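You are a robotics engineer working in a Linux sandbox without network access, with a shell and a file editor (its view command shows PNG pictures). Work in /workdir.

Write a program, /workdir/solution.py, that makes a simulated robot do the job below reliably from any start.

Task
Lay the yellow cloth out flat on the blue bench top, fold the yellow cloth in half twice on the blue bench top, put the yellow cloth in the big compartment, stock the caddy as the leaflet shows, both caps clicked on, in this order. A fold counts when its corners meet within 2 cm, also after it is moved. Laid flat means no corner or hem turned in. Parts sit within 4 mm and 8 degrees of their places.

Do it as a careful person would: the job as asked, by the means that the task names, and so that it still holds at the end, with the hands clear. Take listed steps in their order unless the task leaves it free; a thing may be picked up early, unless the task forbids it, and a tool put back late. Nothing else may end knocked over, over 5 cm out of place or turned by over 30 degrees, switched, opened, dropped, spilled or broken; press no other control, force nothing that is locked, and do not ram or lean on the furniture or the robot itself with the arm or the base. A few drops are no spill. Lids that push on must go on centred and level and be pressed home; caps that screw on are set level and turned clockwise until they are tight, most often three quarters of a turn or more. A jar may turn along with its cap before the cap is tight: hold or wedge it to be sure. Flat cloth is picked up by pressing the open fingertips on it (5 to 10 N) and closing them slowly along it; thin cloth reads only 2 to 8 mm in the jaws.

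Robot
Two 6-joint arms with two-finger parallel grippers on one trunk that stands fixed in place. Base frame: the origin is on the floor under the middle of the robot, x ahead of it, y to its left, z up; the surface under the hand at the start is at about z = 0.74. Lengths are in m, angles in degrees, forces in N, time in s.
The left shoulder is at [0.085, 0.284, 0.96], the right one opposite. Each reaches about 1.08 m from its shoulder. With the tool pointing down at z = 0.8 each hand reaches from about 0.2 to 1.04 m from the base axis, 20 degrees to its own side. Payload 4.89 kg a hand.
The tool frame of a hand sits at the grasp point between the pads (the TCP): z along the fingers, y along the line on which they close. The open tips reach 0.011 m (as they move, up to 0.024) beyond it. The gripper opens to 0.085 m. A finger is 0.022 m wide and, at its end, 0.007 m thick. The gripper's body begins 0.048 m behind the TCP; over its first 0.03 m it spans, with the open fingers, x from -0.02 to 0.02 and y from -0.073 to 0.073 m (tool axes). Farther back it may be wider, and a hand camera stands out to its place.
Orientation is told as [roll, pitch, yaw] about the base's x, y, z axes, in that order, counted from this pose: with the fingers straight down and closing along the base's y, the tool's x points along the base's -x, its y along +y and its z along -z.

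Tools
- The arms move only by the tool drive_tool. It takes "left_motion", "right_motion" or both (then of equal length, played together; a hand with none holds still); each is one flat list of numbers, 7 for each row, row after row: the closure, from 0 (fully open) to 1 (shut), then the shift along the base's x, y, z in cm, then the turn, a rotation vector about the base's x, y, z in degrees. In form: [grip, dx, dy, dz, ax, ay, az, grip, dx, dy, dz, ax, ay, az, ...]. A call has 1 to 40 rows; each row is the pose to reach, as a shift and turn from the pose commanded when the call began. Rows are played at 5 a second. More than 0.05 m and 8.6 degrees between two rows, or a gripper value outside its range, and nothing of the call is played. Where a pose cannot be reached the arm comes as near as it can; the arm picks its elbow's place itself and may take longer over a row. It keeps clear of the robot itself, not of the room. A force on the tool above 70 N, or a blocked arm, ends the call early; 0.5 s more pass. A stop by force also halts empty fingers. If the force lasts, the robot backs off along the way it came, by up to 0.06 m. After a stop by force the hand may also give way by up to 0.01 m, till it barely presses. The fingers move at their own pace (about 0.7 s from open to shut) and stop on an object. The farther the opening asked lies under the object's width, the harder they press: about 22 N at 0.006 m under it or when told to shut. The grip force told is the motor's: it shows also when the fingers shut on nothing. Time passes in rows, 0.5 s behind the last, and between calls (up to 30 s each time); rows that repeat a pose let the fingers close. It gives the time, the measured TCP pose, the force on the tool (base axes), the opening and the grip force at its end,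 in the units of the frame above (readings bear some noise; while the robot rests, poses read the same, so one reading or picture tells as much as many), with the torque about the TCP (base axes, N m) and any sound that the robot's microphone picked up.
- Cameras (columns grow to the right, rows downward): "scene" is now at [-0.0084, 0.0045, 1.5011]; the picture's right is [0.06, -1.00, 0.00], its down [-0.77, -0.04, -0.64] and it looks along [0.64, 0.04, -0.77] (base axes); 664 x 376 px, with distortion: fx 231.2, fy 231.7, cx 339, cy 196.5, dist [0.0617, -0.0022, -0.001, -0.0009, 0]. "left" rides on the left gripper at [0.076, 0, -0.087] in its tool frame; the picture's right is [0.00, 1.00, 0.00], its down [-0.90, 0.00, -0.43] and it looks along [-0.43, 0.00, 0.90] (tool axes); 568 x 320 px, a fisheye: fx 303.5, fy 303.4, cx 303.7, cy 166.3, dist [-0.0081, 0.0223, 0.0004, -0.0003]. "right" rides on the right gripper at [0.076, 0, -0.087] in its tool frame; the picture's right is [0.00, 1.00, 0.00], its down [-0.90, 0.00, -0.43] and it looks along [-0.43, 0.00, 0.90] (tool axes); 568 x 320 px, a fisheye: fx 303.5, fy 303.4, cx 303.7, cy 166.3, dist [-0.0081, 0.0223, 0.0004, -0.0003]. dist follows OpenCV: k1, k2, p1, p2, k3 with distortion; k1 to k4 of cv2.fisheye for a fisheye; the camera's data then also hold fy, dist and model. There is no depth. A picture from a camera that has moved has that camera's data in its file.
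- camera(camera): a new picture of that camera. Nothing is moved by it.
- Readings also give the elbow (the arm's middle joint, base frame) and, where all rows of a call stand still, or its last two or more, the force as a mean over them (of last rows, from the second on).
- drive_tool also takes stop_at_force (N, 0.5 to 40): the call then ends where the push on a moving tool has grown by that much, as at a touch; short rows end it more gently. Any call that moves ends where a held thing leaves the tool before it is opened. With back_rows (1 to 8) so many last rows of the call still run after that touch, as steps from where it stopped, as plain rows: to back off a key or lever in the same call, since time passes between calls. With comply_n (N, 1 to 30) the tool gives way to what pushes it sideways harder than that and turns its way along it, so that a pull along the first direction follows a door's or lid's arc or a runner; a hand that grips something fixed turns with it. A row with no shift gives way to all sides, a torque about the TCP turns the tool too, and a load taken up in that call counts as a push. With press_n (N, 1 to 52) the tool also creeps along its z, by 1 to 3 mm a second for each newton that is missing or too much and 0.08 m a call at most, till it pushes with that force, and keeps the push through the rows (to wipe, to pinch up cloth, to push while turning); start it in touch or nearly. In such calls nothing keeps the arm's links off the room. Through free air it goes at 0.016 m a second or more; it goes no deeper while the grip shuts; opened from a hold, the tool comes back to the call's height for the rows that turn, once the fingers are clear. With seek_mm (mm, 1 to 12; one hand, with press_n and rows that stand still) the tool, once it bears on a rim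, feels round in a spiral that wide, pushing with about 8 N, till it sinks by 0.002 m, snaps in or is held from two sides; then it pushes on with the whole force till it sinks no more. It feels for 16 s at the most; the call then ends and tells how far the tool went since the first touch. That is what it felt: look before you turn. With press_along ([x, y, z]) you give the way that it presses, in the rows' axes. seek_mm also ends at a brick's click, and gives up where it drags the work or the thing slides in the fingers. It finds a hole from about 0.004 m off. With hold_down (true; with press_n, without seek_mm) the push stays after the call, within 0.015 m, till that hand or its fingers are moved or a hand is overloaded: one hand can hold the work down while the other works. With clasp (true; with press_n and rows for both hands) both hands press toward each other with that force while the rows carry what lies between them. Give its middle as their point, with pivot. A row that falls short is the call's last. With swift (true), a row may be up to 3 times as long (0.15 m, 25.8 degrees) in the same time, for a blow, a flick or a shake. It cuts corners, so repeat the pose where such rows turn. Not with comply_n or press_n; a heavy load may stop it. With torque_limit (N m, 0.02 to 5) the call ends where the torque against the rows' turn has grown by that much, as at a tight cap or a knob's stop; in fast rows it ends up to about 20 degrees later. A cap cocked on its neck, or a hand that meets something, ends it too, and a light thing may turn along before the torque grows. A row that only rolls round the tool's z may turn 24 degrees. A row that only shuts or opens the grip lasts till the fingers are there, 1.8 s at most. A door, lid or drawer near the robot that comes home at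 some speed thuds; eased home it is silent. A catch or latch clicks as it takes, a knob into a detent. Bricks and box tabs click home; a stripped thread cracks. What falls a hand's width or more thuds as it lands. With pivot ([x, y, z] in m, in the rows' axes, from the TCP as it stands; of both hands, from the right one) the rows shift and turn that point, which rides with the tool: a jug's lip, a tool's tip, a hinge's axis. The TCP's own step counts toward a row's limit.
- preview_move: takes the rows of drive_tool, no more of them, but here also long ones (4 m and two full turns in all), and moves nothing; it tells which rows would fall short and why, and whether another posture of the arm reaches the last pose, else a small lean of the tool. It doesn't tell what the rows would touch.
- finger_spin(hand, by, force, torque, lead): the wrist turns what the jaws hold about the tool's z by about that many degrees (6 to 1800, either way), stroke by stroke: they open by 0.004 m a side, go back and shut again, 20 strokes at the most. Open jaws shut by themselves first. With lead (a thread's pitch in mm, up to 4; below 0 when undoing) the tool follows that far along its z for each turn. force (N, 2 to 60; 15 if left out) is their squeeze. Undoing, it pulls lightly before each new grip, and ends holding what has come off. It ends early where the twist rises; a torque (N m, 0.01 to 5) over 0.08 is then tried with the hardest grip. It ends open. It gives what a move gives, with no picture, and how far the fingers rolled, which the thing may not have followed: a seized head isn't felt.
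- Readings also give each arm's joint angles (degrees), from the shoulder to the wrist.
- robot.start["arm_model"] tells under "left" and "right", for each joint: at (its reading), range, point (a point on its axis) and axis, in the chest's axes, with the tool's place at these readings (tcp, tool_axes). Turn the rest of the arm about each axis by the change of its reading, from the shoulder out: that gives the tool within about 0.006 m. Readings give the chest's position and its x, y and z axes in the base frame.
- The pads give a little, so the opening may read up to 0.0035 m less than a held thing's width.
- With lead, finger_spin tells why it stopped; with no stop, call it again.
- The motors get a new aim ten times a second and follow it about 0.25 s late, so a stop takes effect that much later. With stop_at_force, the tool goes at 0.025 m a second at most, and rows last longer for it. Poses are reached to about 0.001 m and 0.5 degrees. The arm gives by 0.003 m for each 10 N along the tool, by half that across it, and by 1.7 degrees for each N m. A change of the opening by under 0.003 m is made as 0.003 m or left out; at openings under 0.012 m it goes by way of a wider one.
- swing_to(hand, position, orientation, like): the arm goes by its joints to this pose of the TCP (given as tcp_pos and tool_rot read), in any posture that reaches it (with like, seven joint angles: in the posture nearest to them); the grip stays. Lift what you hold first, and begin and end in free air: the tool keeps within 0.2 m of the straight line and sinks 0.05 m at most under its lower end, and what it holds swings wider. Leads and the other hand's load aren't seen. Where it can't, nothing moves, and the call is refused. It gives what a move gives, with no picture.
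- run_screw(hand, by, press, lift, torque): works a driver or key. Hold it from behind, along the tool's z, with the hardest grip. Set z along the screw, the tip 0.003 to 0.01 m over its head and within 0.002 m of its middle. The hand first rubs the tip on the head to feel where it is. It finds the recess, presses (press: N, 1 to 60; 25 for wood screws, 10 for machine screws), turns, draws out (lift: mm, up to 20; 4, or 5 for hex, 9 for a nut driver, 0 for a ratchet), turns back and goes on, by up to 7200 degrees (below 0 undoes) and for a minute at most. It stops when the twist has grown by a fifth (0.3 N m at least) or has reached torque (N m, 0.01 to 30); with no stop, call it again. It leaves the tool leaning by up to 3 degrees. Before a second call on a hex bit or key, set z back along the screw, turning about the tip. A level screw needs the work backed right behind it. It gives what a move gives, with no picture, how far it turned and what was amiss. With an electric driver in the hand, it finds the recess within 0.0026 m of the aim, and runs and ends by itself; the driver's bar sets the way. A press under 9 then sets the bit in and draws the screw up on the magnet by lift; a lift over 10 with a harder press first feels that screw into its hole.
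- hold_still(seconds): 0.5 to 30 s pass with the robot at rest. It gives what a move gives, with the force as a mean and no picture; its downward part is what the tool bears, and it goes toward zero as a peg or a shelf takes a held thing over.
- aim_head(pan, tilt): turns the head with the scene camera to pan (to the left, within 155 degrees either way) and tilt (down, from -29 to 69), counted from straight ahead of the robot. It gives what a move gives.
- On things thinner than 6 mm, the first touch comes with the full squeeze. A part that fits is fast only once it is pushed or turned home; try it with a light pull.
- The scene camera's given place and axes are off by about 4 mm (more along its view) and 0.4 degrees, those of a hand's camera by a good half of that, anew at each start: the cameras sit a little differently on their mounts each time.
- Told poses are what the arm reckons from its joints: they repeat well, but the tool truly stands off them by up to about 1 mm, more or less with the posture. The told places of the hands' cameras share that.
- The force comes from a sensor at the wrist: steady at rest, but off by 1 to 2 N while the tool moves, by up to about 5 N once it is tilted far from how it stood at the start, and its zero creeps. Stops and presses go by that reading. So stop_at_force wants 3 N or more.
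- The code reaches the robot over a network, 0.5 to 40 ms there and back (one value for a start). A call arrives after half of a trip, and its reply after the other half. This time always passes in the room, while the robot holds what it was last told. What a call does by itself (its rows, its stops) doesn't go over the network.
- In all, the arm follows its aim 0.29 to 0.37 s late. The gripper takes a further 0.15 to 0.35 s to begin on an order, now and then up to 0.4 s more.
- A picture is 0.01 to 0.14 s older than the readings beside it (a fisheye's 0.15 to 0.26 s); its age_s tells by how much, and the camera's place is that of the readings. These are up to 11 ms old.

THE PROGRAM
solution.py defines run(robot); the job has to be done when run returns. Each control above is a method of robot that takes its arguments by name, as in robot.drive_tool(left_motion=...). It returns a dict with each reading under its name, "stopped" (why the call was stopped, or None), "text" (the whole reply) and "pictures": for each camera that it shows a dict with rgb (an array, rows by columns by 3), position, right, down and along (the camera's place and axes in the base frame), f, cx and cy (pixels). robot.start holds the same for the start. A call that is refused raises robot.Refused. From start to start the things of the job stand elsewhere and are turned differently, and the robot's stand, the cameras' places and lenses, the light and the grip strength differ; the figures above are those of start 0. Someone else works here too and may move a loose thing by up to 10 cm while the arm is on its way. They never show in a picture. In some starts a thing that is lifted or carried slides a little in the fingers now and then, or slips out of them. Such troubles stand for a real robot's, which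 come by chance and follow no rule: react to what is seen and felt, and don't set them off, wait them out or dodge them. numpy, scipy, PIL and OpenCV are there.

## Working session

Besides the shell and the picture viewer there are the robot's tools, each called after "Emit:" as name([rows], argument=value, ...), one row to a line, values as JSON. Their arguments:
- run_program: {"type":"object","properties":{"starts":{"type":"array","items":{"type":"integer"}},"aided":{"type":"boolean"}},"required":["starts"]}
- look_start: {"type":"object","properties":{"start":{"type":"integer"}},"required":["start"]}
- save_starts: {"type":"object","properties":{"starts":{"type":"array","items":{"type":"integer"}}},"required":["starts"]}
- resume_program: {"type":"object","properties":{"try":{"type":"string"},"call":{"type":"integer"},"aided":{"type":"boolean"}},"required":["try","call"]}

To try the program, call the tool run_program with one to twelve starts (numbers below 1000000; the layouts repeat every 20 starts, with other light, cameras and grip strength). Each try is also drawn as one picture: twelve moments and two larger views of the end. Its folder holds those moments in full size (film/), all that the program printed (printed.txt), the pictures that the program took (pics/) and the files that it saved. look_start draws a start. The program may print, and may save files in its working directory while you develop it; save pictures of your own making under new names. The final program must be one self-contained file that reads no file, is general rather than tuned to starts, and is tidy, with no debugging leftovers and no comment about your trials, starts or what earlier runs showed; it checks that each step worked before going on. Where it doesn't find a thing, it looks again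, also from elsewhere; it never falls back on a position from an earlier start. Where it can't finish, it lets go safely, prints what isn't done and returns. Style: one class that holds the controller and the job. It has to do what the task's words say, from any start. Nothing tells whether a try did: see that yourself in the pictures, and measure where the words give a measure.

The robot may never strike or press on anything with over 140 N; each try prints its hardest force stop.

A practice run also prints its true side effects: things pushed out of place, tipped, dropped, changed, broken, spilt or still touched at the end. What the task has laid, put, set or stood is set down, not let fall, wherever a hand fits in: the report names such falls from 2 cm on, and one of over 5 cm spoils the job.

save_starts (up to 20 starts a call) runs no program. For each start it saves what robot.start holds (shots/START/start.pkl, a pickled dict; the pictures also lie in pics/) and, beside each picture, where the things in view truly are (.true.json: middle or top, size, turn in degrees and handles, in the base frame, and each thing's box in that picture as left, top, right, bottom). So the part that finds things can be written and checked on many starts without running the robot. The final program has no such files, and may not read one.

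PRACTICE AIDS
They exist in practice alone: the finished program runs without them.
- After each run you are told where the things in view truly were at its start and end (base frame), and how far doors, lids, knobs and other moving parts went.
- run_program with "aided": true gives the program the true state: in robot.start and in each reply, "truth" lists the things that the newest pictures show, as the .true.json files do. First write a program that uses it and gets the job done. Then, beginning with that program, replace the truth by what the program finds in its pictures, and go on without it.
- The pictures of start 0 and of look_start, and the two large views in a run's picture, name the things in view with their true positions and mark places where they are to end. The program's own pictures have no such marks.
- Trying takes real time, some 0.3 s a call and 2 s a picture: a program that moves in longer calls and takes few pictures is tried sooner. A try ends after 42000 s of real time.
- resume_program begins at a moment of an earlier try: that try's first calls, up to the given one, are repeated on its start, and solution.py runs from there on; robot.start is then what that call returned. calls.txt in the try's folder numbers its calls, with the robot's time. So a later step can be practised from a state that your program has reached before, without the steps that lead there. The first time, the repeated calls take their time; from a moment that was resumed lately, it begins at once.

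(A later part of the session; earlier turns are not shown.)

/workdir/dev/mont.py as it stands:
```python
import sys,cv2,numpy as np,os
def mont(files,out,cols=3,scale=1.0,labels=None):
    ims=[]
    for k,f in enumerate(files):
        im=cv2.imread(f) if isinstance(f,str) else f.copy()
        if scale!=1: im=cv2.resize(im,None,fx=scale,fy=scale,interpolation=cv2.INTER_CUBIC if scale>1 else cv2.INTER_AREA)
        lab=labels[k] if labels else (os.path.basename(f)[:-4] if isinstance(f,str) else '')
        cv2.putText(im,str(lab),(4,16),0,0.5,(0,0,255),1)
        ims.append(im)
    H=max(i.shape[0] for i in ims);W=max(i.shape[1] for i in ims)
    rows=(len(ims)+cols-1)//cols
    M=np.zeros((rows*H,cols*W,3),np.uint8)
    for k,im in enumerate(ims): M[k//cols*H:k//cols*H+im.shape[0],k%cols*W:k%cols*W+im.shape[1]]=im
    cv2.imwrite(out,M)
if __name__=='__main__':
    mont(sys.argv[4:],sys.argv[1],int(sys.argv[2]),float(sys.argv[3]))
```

View /workdir/tmp/a.png

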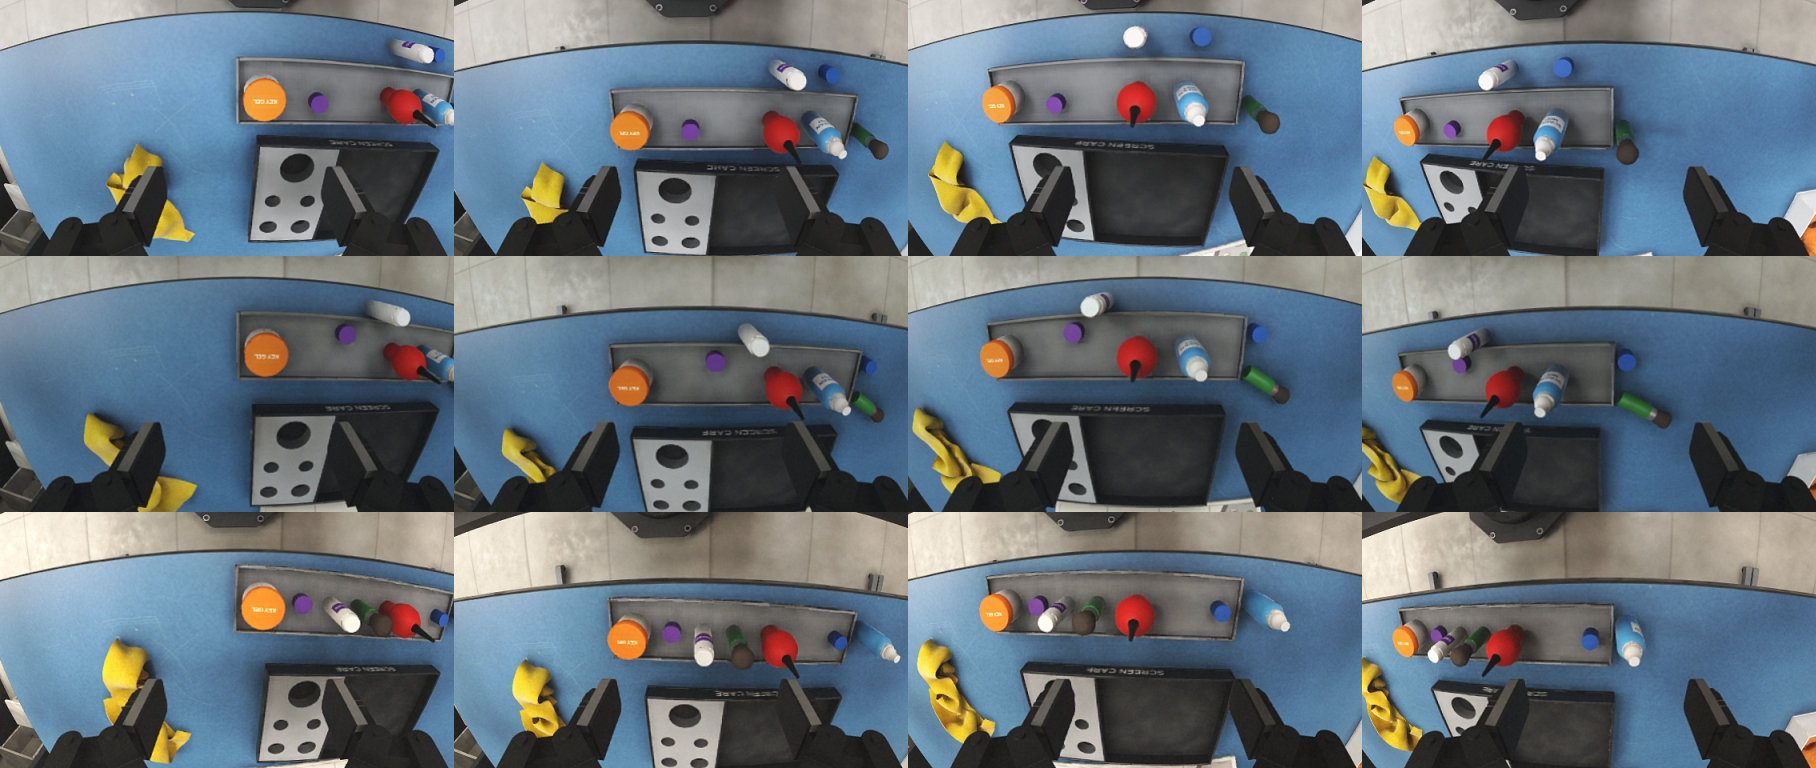

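```bash
cd /workdir; wc -l src/* dev/*; cat build.sh
```

```text
   48 src/00_head.py
  138 src/10_geom.py
  131 src/20_clothvis.py
   65 src/30_parts.py
  111 src/40_motion.py
   88 src/50_cloth.py
    4 src/90_main.py
   60 dev/base.py
   25 dev/cam.py
   29 dev/e1.py
   40 dev/e2.py
   55 dev/e3.py
   16 dev/e4.py
   16 dev/mont.py
   16 dev/off.py
   12 dev/pm.py
   28 dev/showc.py
   53 dev/tail.py
   45 dev/x1.py
   66 dev/x10.py
    9 dev/x11.py
   82 dev/x12.py
   28 dev/x2.py
   45 dev/x3.py
   40 dev/x4.py
   18 dev/x5.py
   33 dev/x6.py
   53 dev/x7.py
   42 dev/x8.py
   17 dev/x9.py
 1413 total
#!/bin/sh
cd /workdir
cat src/*.py > solution.py
[ -n "$1" ] && cat dev/tail.py "$1" >> solution.py
python3 -m py_compile solution.py && echo built $(wc -l < solution.py) lines; date
```

```bash
cd /workdir; cat src/00_head.py src/10_geom.py
```

```text
"""Lay out, fold and stow the yellow cloth, then stock the cleaning caddy."""
import itertools
import math
from types import SimpleNamespace

import cv2
import numpy as np
from scipy import ndimage, optimize
from scipy.spatial.transform import Rotation

HANDS = ("left", "right")
UP = np.array([0.0, 0.0, 1.0])
BENCH_Z = 0.74

# The robot.
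ARM_BASE = {"left": np.array([0.06, 0.42, 0.96]), "right": np.array([0.06, -0.42, 0.96])}
ARM_LENGTH, WRIST_ASIDE, WRIST_LINK, TOOL_LENGTH = 0.817, 0.134, 0.1, 0.242
FULL_OPENING = 0.085
TIP = 0.024                                      # shut fingertips beyond the TCP
CAMERA_AT = np.array([-0.076, 0.0, 0.087])       # from the TCP of a hand that points down
CAMERA_TILT = 25.4

# The cloth.
CLOTH = 0.295


def round_part(profile, rims, bands, **handling):
    """A turned part: (height, radius) pairs, the heights of its sharp rims and where its colours end, in mm."""
    heights, radii = np.array(profile, float).T / 1000
    return SimpleNamespace(heights=heights, radii=radii, height=heights[-1], rims=np.array(rims) / 1000,
                           bands=bands, **handling)


PARTS = {
    "dust puffer": round_part(
        [(0, 14), (25, 14), (32, 17.7), (40, 21), (50, 22.5), (60, 21), (68, 16.7), (74, 10.5), (77, 5.5), (82, 5), (112, 2)],
        [0], [(77, "red"), (112, "black")]),
    "spray bottle": round_part(
        [(0, 16), (70, 16), (75, 14.3), (78, 11.5), (81, 11.5), (81.1, 9), (89, 9), (89.1, 6), (100, 6)],
        [0, 81, 89, 100], [(78, "sky"), (100, "white")]),
    "spray cap": round_part([(0, 11), (24, 11)], [0, 24], [(24, "blue")]),
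    "swab tube": round_part([(0, 11), (70, 11), (70.1, 9.7), (79, 9.7)], [0, 70, 79], [(79, "white")]),
    "key brush": round_part(
        [(0, 10.7), (48, 10.7), (49, 10), (60, 10), (76, 13), (81, 11.5), (83, 8)],
        [0, 48], [(48, "green"), (59, "steel"), (83, "brown")]),
    "tube cap": round_part([(0, 12), (16, 12)], [0, 16], [(16, "purple")]),
    "gel pot": round_part([(0, 24), (30, 24), (30.1, 25), (44, 25)], [0, 30.1, 44], [(30, "steel"), (44, "orange")]),
}


# ---------------------------------------------------------------- geometry

def unit(v):
    v = np.asarray(v, float)
    return v / (np.linalg.norm(v, axis=-1, keepdims=True) + 1e-12)


def dist(a, b):
    return float(np.linalg.norm(np.asarray(a, float) - b))


def xyz(xy, z):
    return np.array([xy[0], xy[1], z], float)


def heading(v):
    return math.degrees(math.atan2(v[1], v[0]))


def way(degrees):
    return np.array([math.cos(math.radians(degrees)), math.sin(math.radians(degrees))])


def across(v):
    """The plane vector v turned a quarter to the left."""
    return np.array([-v[1], v[0]])


def wrap(degrees, period=360.0):
    return (degrees + period / 2) % period - period / 2


def yawed(degrees):
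    return Rotation.from_euler("z", degrees, degrees=True)


def leaned(rot, toward, degrees):
    """rot, tipped so that the fingers point by so many degrees toward a direction in the plane."""
    axis = np.cross(-UP, xyz(unit(toward[:2]), 0))
    return Rotation.from_rotvec(axis * degrees, degrees=True) * rot


def closure(opening):
    return float(np.clip(1 - opening / FULL_OPENING, 0, 1))


def arm_slack(hand, pos, rot):
    """How far the arm is from being stretched out with the tool at this pose."""
    fingers = rot.apply(-UP)
    wrist = pos - TOOL_LENGTH * fingers - ARM_BASE[hand]
    radius = max(np.hypot(*wrist[:2]), WRIST_ASIDE + 1e-3)
    side = 1 if hand == "left" else -1
    ahead = way(heading(wrist) + side * math.degrees(math.asin(WRIST_ASIDE / radius)))
    normal = xyz(across(ahead), 0)
    joint = wrist + side * WRIST_ASIDE * normal - WRIST_LINK * unit(np.cross(fingers, normal))
    return ARM_LENGTH - float(np.linalg.norm(joint))


def within_reach(hand, pos, rot, toward=None, slack=0.015):
    """rot, leaned away from the arm's base (or toward a direction) as little as the reach needs."""
    toward = pos - ARM_BASE[hand] if toward is None else toward
    for degrees in range(0, 60, 2):
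        if arm_slack(hand, pos, leaned(rot, toward, degrees)) >= slack:
            break
    return leaned(rot, toward, degrees)


# ---------------------------------------------------------------- cameras

def make_view(picture):
    u, _, vt = np.linalg.svd(np.array([picture["right"], picture["down"], picture["along"]], float))
    return SimpleNamespace(
        rgb=np.asarray(picture["rgb"], np.float32), origin=np.array(picture["position"], float),
        axes=u @ vt, focal=np.array([picture["f"], picture.get("fy", picture["f"])], float),
        centre=np.array([picture["cx"], picture["cy"]], float),
        dist=np.r_[np.array(picture.get("dist", []), float), np.zeros(5)][:5],
        fisheye=picture.get("model") == "fisheye")


def project(view, points):
    x, y, z = np.moveaxis((np.asarray(points, float) - view.origin) @ view.axes.T, -1, 0)
    k = view.dist
    if view.fisheye:
        r = np.hypot(x, y) + 1e-12
        angle = np.arctan2(r, z)
        scale = angle * np.polyval([k[3], k[2], k[1], k[0], 1], angle ** 2) / r
        u, v = x * scale, y * scale
    else:
        x, y = x / np.maximum(z, 1e-3), y / np.maximum(z, 1e-3)
        r2 = np.minimum(x * x + y * y, 9.0)
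        scale = np.polyval([k[4], k[1], k[0], 1], r2)
        u = x * scale + 2 * k[2] * x * y + k[3] * (r2 + 2 * x * x)
        v = y * scale + 2 * k[3] * x * y + k[2] * (r2 + 2 * y * y)
    return np.stack([u, v], -1) * view.focal + view.centre


def make_grid(centre, half, step):
    """A map of a level plane: rows run along x, columns along y."""
    half = np.broadcast_to(np.asarray(half, float), 2)
    shape = tuple(int(n) for n in np.round(2 * half / step))
    corner = np.asarray(centre[:2], float) - half + step / 2
    return SimpleNamespace(corner=corner, step=step, shape=shape,
                           xy=corner + step * np.moveaxis(np.indices(shape), 0, -1))


def read_map(grid, image, xy, outside=0.0):
    cells = (np.asarray(xy, float) - grid.corner) / grid.step
    values = ndimage.map_coordinates(np.asarray(image, np.float32), cells.reshape(-1, 2).T, order=1, cval=outside)
    return values.reshape(cells.shape[:-1])


def from_above(view, grid, z=BENCH_Z):
    """The picture redrawn on a level plane; black where the camera doesn't see it."""
    uv = project(view, np.dstack([grid.xy, np.full(grid.shape, z)])).astype(np.float32)
    inside = ((uv >= 1) & (uv <= np.array(view.rgb.shape[1::-1]) - 2)).all(-1)
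    return cv2.remap(view.rgb, uv[..., 0], uv[..., 1], cv2.INTER_LINEAR) * inside[..., None]


def blobs(mask, least=1):
    """The connected parts of a mask, largest first."""
    labels, count = ndimage.label(mask)
    sizes = np.bincount(labels.ravel(), minlength=count + 1)[1:]
    return [labels == k + 1 for k in np.argsort(-sizes) if sizes[k] >= least]


def disc(radius):
    radius = int(round(radius))
    return cv2.getStructuringElement(cv2.MORPH_ELLIPSE, (2 * radius + 1, 2 * radius + 1))


def grown(mask, radius):
    return cv2.dilate(mask.astype(np.uint8), disc(radius)) > 0


def shrunk(mask, radius):
    return cv2.erode(mask.astype(np.uint8), disc(radius)) > 0
```

```bash
cd /workdir; cat src/20_clothvis.py src/30_parts.py
```

```text
# ---------------------------------------------------------------- seeing the cloth

def yellowness(rgb):
    """Above 0 on yellow, about 0 on grey and below 0 on blue, whatever the brightness."""
    r, g, b = np.moveaxis(rgb, -1, 0)
    return (np.minimum(r, g) - b) / (r + g + b + 30)


def is_bench(rgb):
    r, g, b = np.moveaxis(rgb, -1, 0)
    return ((b - r) / (r + g + b + 30) > 0.055) & (g > r) & (b > 25)


def cloth_mask(rgb, step):
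    """The cloth in a picture from above with cells of this size."""
    smooth = cv2.GaussianBlur(rgb, (0, 0), max(0.5, 0.0008 / step))
    yellow = yellowness(smooth)
    hue = smooth[..., 1] / (smooth[..., 0] + 1)
    parts = [m for m in blobs((yellow > 0.17) & (hue > 0.55), 0.0006 / step ** 2) if np.median(hue[m]) > 0.62]
    if not parts:
        return np.zeros(yellow.shape, bool)
    main = max(parts, key=lambda m: m.sum() * min(np.median(hue[m]) - 0.6, 0.1))
    near = grown(main, max(1, 0.003 / step))
    return ndimage.binary_fill_holes(main | (near & (yellow > 0.09)))


def outline(grid, mask):
    """The mask's outer edge, anticlockwise, with a point every millimetre."""
    found = cv2.findContours(mask.astype(np.uint8), cv2.RETR_EXTERNAL, cv2.CHAIN_APPROX_NONE)[0]
    edge = max(found, key=len)[:, 0, ::-1] * grid.step + grid.corner
    edge = ndimage.gaussian_filter1d(edge, 1.0, axis=0, mode="wrap")
    if np.sum(edge[:, 0] * np.roll(edge[:, 1], -1) - edge[:, 1] * np.roll(edge[:, 0], -1)) < 0:
        edge = edge[::-1]
    edge = np.vstack([edge, edge[:1]])
    run = np.r_[0, np.cumsum(np.linalg.norm(np.diff(edge, axis=0), axis=1))]
    marks = np.arange(0, run[-1], 0.001)
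    return np.stack([np.interp(marks, run, edge[:, k]) for k in range(2)], -1)


def fit_line(points):
    """A line through the points: a point on it, its direction (first to last) and the worst miss."""
    middle = points.mean(0)
    direction = np.linalg.eigh((points - middle).T @ (points - middle))[1][:, 1]
    direction = direction * np.sign(direction @ (points[-1] - points[0]) + 1e-12)
    return middle, direction, float(np.abs((points - middle) @ across(direction)).max())


def crossing(p, u, q, v):
    return p + u * ((q - p) @ across(v)) / (u @ across(v) + 1e-12)


def outline_corners(edge, bench):
    """The pointed places of an outline. bench(points) tells where the bare bench shows."""
    count, span = len(edge), 10
    back, forth = unit(np.roll(edge, span, 0) - edge), unit(np.roll(edge, -span, 0) - edge)
    angle = np.degrees(np.arctan2(forth[:, 0] * back[:, 1] - forth[:, 1] * back[:, 0], (back * forth).sum(1))) % 360
    outside = edge + 0.005 * unit((np.roll(edge, -2, 0) - np.roll(edge, 2, 0)) @ [[0, -1], [1, 0]])
    free = bench(outside) > 0.5
    corners = []
    for i in np.flatnonzero((angle < 140) & (angle <= ndimage.minimum_filter1d(angle, 17, mode="wrap"))):
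        if free[(i + np.arange(-9, 10)) % count].mean() < 0.75:
            continue
        arms = []
        for side in (1, -1):
            points = edge[(i + side * np.arange(3, min(320, count // 2))) % count]
            length = 9
            while length + 3 < len(points) and fit_line(points[:length + 3])[2] < 0.001 + 0.012 * length / 1000:
                length += 3
            arms.append((*fit_line(points[:min(length, 24)])[:2], (length + 3) / 1000))
        (p, u, long_u), (q, v, long_v) = arms
        opening = math.degrees(math.atan2(across(u) @ v, u @ v)) % 360
        tip = crossing(p, u, q, v) if 25 < opening < 155 else edge[i]
        blunt = float(np.linalg.norm(edge[(i + np.arange(-6, 7)) % count] - tip, axis=1).min())
        corners.append(SimpleNamespace(
            at=tip if blunt < 0.004 else edge[i], inward=unit(u + v), sides=(u, v), angle=opening, blunt=blunt,
            lengths=(long_u, long_v), height=None))
    return corners


def picture_corners(view, grid):
    """The cloth's mask, the bare bench and the outline's corners as one picture shows them on the bench."""
    top = from_above(view, grid)
    mask, bench = cloth_mask(top, grid.step), is_bench(cv2.GaussianBlur(top, (0, 0), 1.0))
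    corners = outline_corners(outline(grid, mask), lambda p: read_map(grid, bench, p)) if mask.any() else []
    return mask, bench & ~mask, corners


def sight_lines_meet(first, p, second, q):
    """Where the lines from two cameras to points of the bench come closest, and how close."""
    u, v = unit(xyz(p, BENCH_Z) - first.origin), unit(xyz(q, BENCH_Z) - second.origin)
    s, t = np.linalg.lstsq(np.stack([u, -v], 1), second.origin - first.origin, rcond=None)[0]
    a, b = first.origin + s * u, second.origin + t * v
    return (a + b) / 2, dist(a, b)


def see_cloth(views, centre):
    """The cloth's footprint and pointed places, with their heights, from two pictures."""
    grid = make_grid(centre, 0.3, 0.001)
    (mask_a, bench_a, corners_a), (mask_b, bench_b, corners_b) = (picture_corners(v, grid) for v in views)
    parts = blobs((mask_a | mask_b) & ~bench_a & ~bench_b, 1500)
    if not parts:
        return None
    pairs = []
    for a, b in itertools.product(corners_a, corners_b):
        point, miss = sight_lines_meet(views[0], a.at, views[1], b.at)
        height = point[2] - BENCH_Z
        if miss < 0.004 and -0.008 < height < 0.06 and a.inward @ b.inward > 0.75:
            pairs.append((miss + 0.05 * abs(height), a, b, point))
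    corners, used = [], set()
    for _, a, b, point in sorted(pairs, key=lambda pair: pair[0]):
        if id(a) not in used and id(b) not in used:
            used |= {id(a), id(b)}
            corners.append(SimpleNamespace(
                at=point[:2], height=point[2] - BENCH_Z, inward=unit(a.inward + b.inward),
                sides=tuple(unit(np.add(a.sides, b.sides))), angle=(a.angle + b.angle) / 2,
                blunt=(a.blunt + b.blunt) / 2, lengths=np.maximum(a.lengths, b.lengths),
                change=abs(a.angle - b.angle)))
    mask = parts[0]
    return SimpleNamespace(grid=grid, mask=mask, bench=bench_a | bench_b, corners=corners, views=views,
                           area=mask.sum() * grid.step ** 2, centre=grid.xy[mask].mean(0), edge=outline(grid, mask))


def true_corner_odds(corner):
    """Near 1 for a pointed place that looks like one of the cloth's own corners, lying free and flat."""
    square = math.exp(-((corner.angle - 90) / 22) ** 2 - (corner.change / 25) ** 2)
    low = 1 / (1 + (max(corner.height - 0.004, 0) / 0.014) ** 2)
    sharp = 1 / (1 + (max(corner.blunt - 0.0018, 0) / 0.0012) ** 2)
    roomy = min(1.0, 0.4 + min(corner.lengths) / 0.04)
    return square * low * sharp * roomy


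# ---------------------------------------------------------------- seeing round parts

def surface(part, pose, heights, angles):
    """Points of a part's mantle with their outward directions. A pose is (foot, axis)."""
    foot, axis = pose
    first = unit(np.cross(axis, [0.6, 0.8, 0.0] if abs(axis[2]) > 0.7 else UP))
    out = np.cos(angles)[..., None] * first + np.sin(angles)[..., None] * np.cross(axis, first)
    return foot + heights[..., None] * axis + radius_at(part, heights)[..., None] * out, out


def radius_at(part, heights):
    return np.interp(heights, part.heights, part.radii, left=0, right=0)


def hidden(part, pose, points, eye):
    """Which points lie behind the part as seen from the eye."""
    steps = np.arange(0.001, 0.13, 0.002)[:, None, None]
    probes = points + steps * unit(eye - points) - pose[0]
    along = probes @ pose[1]
    aside = np.sqrt(np.maximum((probes ** 2).sum(-1) - along ** 2, 0))
    return (aside < radius_at(part, along) - 0.0004).any(0)


def part_edges(part, pose, eye):
    """The lines that a part draws in a picture: points on them and their directions."""
    foot, axis = pose
    heights, angles = np.meshgrid(part.rims, np.arange(0, 2 * np.pi, 0.0025 / part.radii.max()))
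    rims, out = (a.reshape(-1, 3) for a in surface(part, pose, heights, angles))
    heights = np.arange(0.001, part.height, 0.002)
    radii = radius_at(part, heights)
    slopes = (radius_at(part, heights + 0.0005) - radius_at(part, heights - 0.0005)) / 0.001
    centres = foot + heights[:, None] * axis
    above = (eye - centres) @ axis
    toward = eye - centres - above[:, None] * axis
    cosines = (radii + slopes * above) / np.linalg.norm(toward, axis=1)
    sines, grazed = np.sqrt(np.maximum(1 - cosines ** 2, 0)), np.abs(cosines) < 1
    points, directions = [rims], [np.cross(axis, out)]
    for side in (1, -1):
        out = cosines[:, None] * unit(toward) + side * sines[:, None] * np.cross(axis, unit(toward))
        points.append((centres + radii[:, None] * out)[grazed])
        directions.append(np.cross(out - slopes[:, None] * axis, unit(eye - centres))[grazed])
    points, directions = np.vstack(points), unit(np.vstack(directions))
    seen = ~hidden(part, pose, points, eye)
    return points[seen], directions[seen]


def part_faces(part, pose, eye):
    """Points of a part that face the eye, and the names of their colours."""
    foot, axis = pose
    heights, angles = np.meshgrid(np.arange(0.002, part.height, 0.003), np.arange(0, 2 * np.pi, 0.45))
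    points, out = (a.reshape(-1, 3) for a in surface(part, pose, heights, angles))
    heights = heights.ravel()
    slopes = (radius_at(part, heights + 0.0005) - radius_at(part, heights - 0.0005)) / 0.001
    facing = (unit(out - slopes[:, None] * axis) * unit(eye - points)).sum(1)
    for end, outward in ((part.height, axis), (0.0, -axis)):
        rim = surface(part, pose, np.full(9, end), np.arange(9) * 0.7)[0]
        middle = foot + end * axis
        points = np.vstack([points, middle + 0.35 * (rim - middle), middle + 0.7 * (rim - middle)])
        heights = np.r_[heights, np.full(18, end)]
        facing = np.r_[facing, np.full(18, outward @ unit(eye - middle) * min(1.0, radius_at(part, end) / 0.01))]
    seen = (facing > 0.25) & ~hidden(part, pose, points, eye)
    bands = np.searchsorted([top for top, _ in part.bands], 1000 * heights[seen] - 0.01)
    return points[seen], np.array([colour for _, colour in part.bands])[bands], facing[seen]
```

```bash
cd /workdir; cat src/40_motion.py src/50_cloth.py src/90_main.py; cat dev/tail.py dev/off.py
```

```text
class CaddyJob:
    """The controller of both arms and the job that they do."""

    def __init__(self, robot):
        self.robot = robot
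        self.reading = robot.start
        self.pos, self.rot = {}, {}
        self.grip = {hand: closure(self.gap(hand)) if self.gap(hand) > 0.01 else 1.0 for hand in HANDS}
        for hand in HANDS:
            self.adopt_measured_pose(hand)
        self.free_grid = make_grid((0.7, -0.1), (0.55, 0.7), 0.004)
        self.free = np.zeros(self.free_grid.shape, bool)

    # ------------------------------------------------------------ readings

    def gap(self, hand):
        return self.reading[hand + "_finger_gap"]

    def force(self, hand):
        return np.array(self.reading[hand + "_wrist_force"], float)

    def measured(self, hand):
        return (np.array(self.reading[hand + "_tcp_pos"], float),
                Rotation.from_euler("xyz", self.reading[hand + "_tool_rot"], degrees=True))

    def adopt_measured_pose(self, hand):
        """Take the commanded pose from the readings, allowing for how the arm gives under a push."""
        pos, self.rot[hand] = self.measured(hand)
        force, fingers = self.force(hand), self.rot[hand].apply(-UP)
        give = 0.00015 * (force + fingers * (force @ fingers))
        self.pos[hand] = pos - give if np.linalg.norm(force) > 2.5 else pos

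    def look(self, camera):
        return make_view(self.robot.camera(camera=camera)["pictures"][camera])

    # ------------------------------------------------------------ moving

    def drive(self, rows, **options):
        """Play rows of (closure, position, rotation) for one or both hands; tells if all were played."""
        count = max(map(len, rows.values()))
        for first in range(0, count, 40):
            motions = {}
            for hand, poses in rows.items():
                poses = (poses + poses[-1:] * count)[first:min(first + 40, count)]
                motions[hand + "_motion"] = [
                    float(number) for grip, pos, rot in poses
                    for number in (grip, *(100 * (pos - self.pos[hand])),
                                   *(rot * self.rot[hand].inv()).as_rotvec(degrees=True))]
                self.grip[hand], self.pos[hand], self.rot[hand] = poses[-1]
            self.reading = self.robot.drive_tool(**motions, **options)
            cut_short = bool(self.reading["stopped"])
            for hand in rows:
                pos, rot = self.measured(hand)
                off, turned = dist(pos, self.pos[hand]), math.degrees((rot * self.rot[hand].inv()).magnitude())
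                loaded = np.linalg.norm(self.force(hand)) > 2.5
                cut_short |= "press_n" not in options and (off > 0.008 + 0.01 * loaded or turned > 4)
                cut_short |= "approached as far as" in self.reading["text"]
                if cut_short or "press_n" in options or (not loaded and (off > 0.0015 or turned > 0.8)):
                    self.adopt_measured_pose(hand)
            if cut_short:
                for hand in rows:
                    self.adopt_measured_pose(hand)
                return False
        return True

    def rows_through(self, stations, step=0.04):
        """Rows that lead the hands together through stations, each {hand: (position, rotation, closure)}."""
        now = {hand: (self.pos[hand], self.rot[hand], self.grip[hand]) for hand in set().union(*stations)}
        rows = {hand: [] for hand in now}
        for station in stations:
            goal = {hand: tuple(old if new is None else new
                                for old, new in itertools.zip_longest(now[hand], station.get(hand, ())))
                    for hand in now}
            turn = {hand: (goal[hand][1] * now[hand][1].inv()).as_rotvec(degrees=True) for hand in now}
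            count = max(math.ceil(max(dist(goal[hand][0], now[hand][0]) / step, np.linalg.norm(turn[hand]) / 8, 0.5))
                        for hand in now)
            for hand, share in itertools.product(now, np.arange(1, count + 1) / count):
                rows[hand].append((goal[hand][2], now[hand][0] + share * (goal[hand][0] - now[hand][0]),
                                   Rotation.from_rotvec(share * turn[hand], degrees=True) * now[hand][1]))
            now = goal
        return rows

    def follow(self, *stations, step=0.04, **options):
        """Lead the hands through stations; tells if they got to the last one."""
        return self.drive(self.rows_through(stations, step), **options)

    def move(self, hand, pos=None, rot=None, grip=None, **options):
        return self.follow({hand: (pos, rot, grip)}, **options)

    def yaw_of(self, hand):
        return heading(self.rot[hand].apply([0, 1, 0])) - 90

    def travel(self, goals, height):
        """Take the hands up to a safe height, across and down to {hand: (position, rotation, closure)}."""
        def level(hand, pos, rot):
            pos = xyz(pos, max(pos[2], height))
            return pos, within_reach(hand, pos, rot)

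        stations = [{hand: level(hand, self.pos[hand], self.rot[hand]) for hand in goals}]
        first = {hand: wrap(self.yaw_of(hand)) for hand in goals}
        last = {hand: wrap(heading(goal[1].apply([0, 1, 0])) - 90) for hand, goal in goals.items()}
        halfway = {}
        for hand, goal in goals.items():
            start, end = stations[0][hand], level(hand, *goal[:2])
            lean = (start[1] * yawed(-first[hand])).as_rotvec() + (end[1] * yawed(-last[hand])).as_rotvec()
            rot = Rotation.from_rotvec(lean / 2) * yawed((first[hand] + last[hand]) / 2)
            halfway[hand] = (*level(hand, (start[0] + end[0]) / 2, rot), *goal[2:])
        stations += [halfway, {hand: level(hand, *goal[:2]) for hand, goal in goals.items()}, goals]
        return self.follow(*stations)

    # ------------------------------------------------------------ looking at the cloth

    def note_free_bench(self, view):
        top = cv2.GaussianBlur(from_above(view, self.free_grid), (0, 0), 0.6)
        self.free |= is_bench(top) | grown(cloth_mask(top, self.free_grid.step), 2)

    def spot_cloth(self, view):
        """The cloth's middle and breadth, roughly, in one picture."""
        mask = cloth_mask(from_above(view, self.free_grid, BENCH_Z + 0.01), self.free_grid.step)
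        if not mask.any():
            return None
        points = self.free_grid.xy[mask]
        return (points.min(0) + points.max(0)) / 2, float(np.ptp(points, axis=0).max())

    def park_left(self):
        return np.array([0.45, 0.25, 1.08]), yawed(0), 0.0

    def survey_cloth(self, centre, breadth):
        """Two pictures from straight above, side by side, with the left hand out of the way."""
        height = float(np.clip(1.5 * breadth, 0.32, 0.5))
        rot = leaned(yawed(-90), way(90), CAMERA_TILT)
        views = []
        for aside in (-0.16, 0.16):
            camera = xyz(centre + height * np.array([aside, -0.14]), BENCH_Z + height)
            goals = {"right": (camera - rot.apply(CAMERA_AT), rot, 0.0)}
            if not views:
                goals["left"] = self.park_left()
            self.travel(goals, 0.92)
            views.append(self.look("right"))
            self.note_free_bench(views[-1])
        return see_cloth(views, centre)

    def work_centre(self):
        """The middle of a free square of bench for the cloth, as handy for the left arm as can be."""
        grid = self.free_grid
        free = ndimage.binary_closing(self.free, iterations=2)
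        room = ndimage.distance_transform_cdt(np.pad(free, 1), "chessboard")[1:-1, 1:-1] * grid.step
        shortfall = np.maximum(CLOTH / 2 + 0.055 - room, 0)
        cost = np.linalg.norm(grid.xy - [0.3, 0.05], axis=-1) + 10 * shortfall + (grid.xy[..., 1] > 0.05)
        return grid.xy[np.unravel_index(np.argmin(cost), cost.shape)]

    # ------------------------------------------------------------ handling the cloth

    def pinch(self, grasps):
        """Press each hand on the cloth at {hand: (point, yaw, opening)} and shut it."""
        hover = {hand: (xyz(at, BENCH_Z + 0.08), yawed(yaw), closure(opening))
                 for hand, (at, yaw, opening) in grasps.items()}
        self.travel(hover, 0.93)
        self.follow({hand: (xyz(at, BENCH_Z + TIP + 0.012),) for hand, (at, _, _) in grasps.items()})
        self.follow({hand: (xyz(at, BENCH_Z + TIP + 0.003),) for hand, (at, _, _) in grasps.items()}, step=0.005)
        self.drive({hand: [(closure(opening), self.pos[hand], self.rot[hand])
                           for opening in (wide, wide, (wide + 0.015) / 2, 0.015, 0, 0)]
                    for hand, (_, _, wide) in grasps.items()}, press_n=7)
        self.follow({hand: (self.pos[hand] + 0.03 * UP,) for hand in grasps}, step=0.015)
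        return all(self.gap(hand) > 0.0007 for hand in grasps)

    def pull_taut(self, widest):
        """Draw the hands apart till the cloth between them is straight."""
        line = unit(self.pos["left"] - self.pos["right"])
        more = widest - dist(self.pos["left"], self.pos["right"])
        self.follow({"left": (self.pos["left"] + line * more * 0.25,), "right": (self.pos["right"] - line * more * 0.75,)},
                    step=0.005, stop_at_force=3)
        tension = (self.force("right") - self.force("left")) @ line / 2
        slacken = line * (0.002 + 0.0005 * max(tension, 0))
        self.follow({"left": (self.pos["left"] - slacken,), "right": (self.pos["right"] + slacken,)})
        return dist(self.pos["left"], self.pos["right"])

    def pair_station(self, left, width, yaws, line=(0.0, -1.0, 0.0)):
        """Both hands, a width apart from the left one on, each leaning as far as its reach needs."""
        station = {}
        for hand, tip in zip(HANDS, (left, left + width * np.array(line))):
            rot = within_reach(hand, tip + TIP * UP, yawed(yaws[hand]), slack=0.02)
            station[hand] = (tip + TIP * rot.apply(UP), rot)
        return station

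    def lay_down(self, left_end, width, yaws, forward, hang):
        """Lower the hanging cloth while drawing it along the bench, and let go."""
        travel = hang + 0.02
        path = [xyz(left_end - forward * travel * (1 - share), BENCH_Z + 0.008 + hang * (1 - share) ** 1.15)
                for share in np.linspace(0, 1, 9)]
        self.follow(self.pair_station(path[0], width, yaws))
        self.follow(*(self.pair_station(tip, width, yaws) for tip in path[1:]), step=0.02)
        self.let_go(HANDS)

    def let_go(self, hands, opening=0.035):
        self.follow({hand: (None, None, closure(opening)) for hand in hands})
        self.follow({hand: (self.pos[hand] + 0.06 * UP,) for hand in hands}, step=0.02)


def run(robot):
    CaddyJob(robot).run()


# ================= DEV ONLY =================
import os, time, sys, pickle, traceback
START = int(os.getcwd().split('start')[-1]) if 'start' in os.getcwd() else 0
LOG = open('log.txt', 'w', buffering=1) if 'runs' in os.getcwd() else sys.stdout
def log(*a): print(*a, file=LOG)
def f3(v, n=3): return '[' + ' '.join(f'{x:.{n}f}' for x in np.ravel(v)) + ']'
class Proxy:
    def __init__(s, r):
        s.r = r; s.start = r.start; s.Refused = r.Refused; s.n = 0; s.truth = {}; s.keep(r.start); s.t0 = time.time(); s.npic = 0; s.last = None; s.lc = ''; s.show = True
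    def keep(s, rep):
        for t in rep.get('truth', []) or []: s.truth[t['name']] = t
    def cloth(s):
        t = s.truth.get('yellow cloth')
        if not t: return ''
        c = np.array(t['own_corners']); c[:, 2] -= 0.74
        return 'cloth ' + ''.join(f3(x * 1000, 0) for x in c) + f" open {t['lies_open']} top {1000*(t['top_z']-.74):.0f}"
    def __getattr__(s, name):
        def call(**kw):
            rep = getattr(s.r, name)(**kw); s.n += 1; s.keep(rep)
            who = sys._getframe(1); names = []
            while who:
                if who.f_code.co_name not in ('drive', 'follow', 'move', 'run', '<module>', 'look', '<listcomp>', '<genexpr>', 'exp') and 'solution' in who.f_code.co_filename: names.append(who.f_code.co_name)
                who = who.f_back
            tag = '<'.join(names[:2])
            if name == 'camera':
                s.npic += 1
                pickle.dump(dict(pic=rep['pictures'][kw['camera']], cam=kw['camera'], truth=dict(s.truth), tag=tag, reading=getattr(s,'last',None)), open(f'p{s.n:03d}.pkl', 'wb'))
                log(f'#{s.n} camera {kw["camera"]} {tag}')
            elif 't' in rep:
                s.last = {k: v for k, v in rep.items() if k not in ('pictures', 'truth', 'text')}
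                hs = [h for h in HANDS if h + '_motion' in kw or kw.get('hand') == h] or list(HANDS)
                extra = [f'{k}: {str(v)[:110]}' for k, v in rep.items() if k not in s.start and k not in ('truth', 'pictures') and 'joints allow' not in k and 'mean force' not in k]
                log(f'#{s.n} t{rep["t"]} {tag}', *[f'{h[0].upper()}{f3(rep[h+"_tcp_pos"],4)}{f3(rep[h+"_tool_rot"],0)} F{f3(rep[h+"_wrist_force"],1)} g{1000*rep[h+"_finger_gap"]:.1f}/{rep[h+"_grasp_force"]:.0f}' for h in hs],
                    ('STOP ' + rep['stopped'][:90]) if rep['stopped'] else '', *extra)
                c = s.cloth()
                if c != getattr(s, 'lc', '') and getattr(s,'show',True): log('      ', c)
                s.lc = c
            return rep
        return call
def run(robot):
    p = Proxy(robot); job = CaddyJob(p)
    try: exp(job, p)
    except Exception: log(traceback.format_exc()); print(traceback.format_exc()[-600:])
    log('wall', round(time.time() - p.t0))
RUN = int(os.path.basename(os.getcwd())[:3]) if 'runs' in os.getcwd() else 0
def corners(p): return np.array(p.truth['yellow cloth']['own_corners'])
def pinch2(j, G, opening, press=7, slow=0, h=0.83):
    j.travel({k:(xyz(at,BENCH_Z+TIP+0.015),yawed(y),closure(opening)) for k,(at,y) in G.items()},h)
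    j.follow({k:(xyz(at,BENCH_Z+TIP+0.003-0.011*(opening/0.085)**2.5),) for k,(at,y) in G.items()},step=0.005)
    seq=[opening,opening]+(list(np.arange(opening-slow,0.0135,-slow)) if slow else [])+[0,0]
    j.drive({k:[(closure(o),j.pos[k],j.rot[k]) for o in seq] for k in G},press_n=press)
import sys,glob,pickle,os,importlib.util,numpy as np,cv2
sys.path.insert(0,'/workdir/dev')
from mont import mont
src=''.join(open(f).read() for f in sorted(glob.glob('/workdir/src/*.py')))
exec(compile(src,'src','exec'))
def load(run,n):
    d=pickle.load(open(f'/workdir/runs/{run}/p{n:03d}.pkl','rb')); v=make_view(d['pic']); v.truth=d['truth']; v.reading=d['reading']; v.tag=d['tag']; v.cam=d['cam']; return v
def nums(run): return [int(os.path.basename(f)[1:-4]) for f in sorted(glob.glob(f'/workdir/runs/{run}/p[0-9]*.pkl'))]
def bgr(a): return np.ascontiguousarray(np.clip(a,0,255).astype(np.uint8)[...,::-1])
def f3(v,n=3): return '['+' '.join(f'{x:.{n}f}' for x in np.ravel(v))+']'
TN={'tube cap':'swab tube cap'}
def true_pose(v,name):
    t=v.truth.get(TN.get(name,name))
    if t is None or t['tilt']>5: return None
    return xyz(t['centre'],t['foot_top_z'][0]),UP
RUNS18=sorted(os.path.basename(d) for d in glob.glob('/workdir/runs/018_*'))
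```

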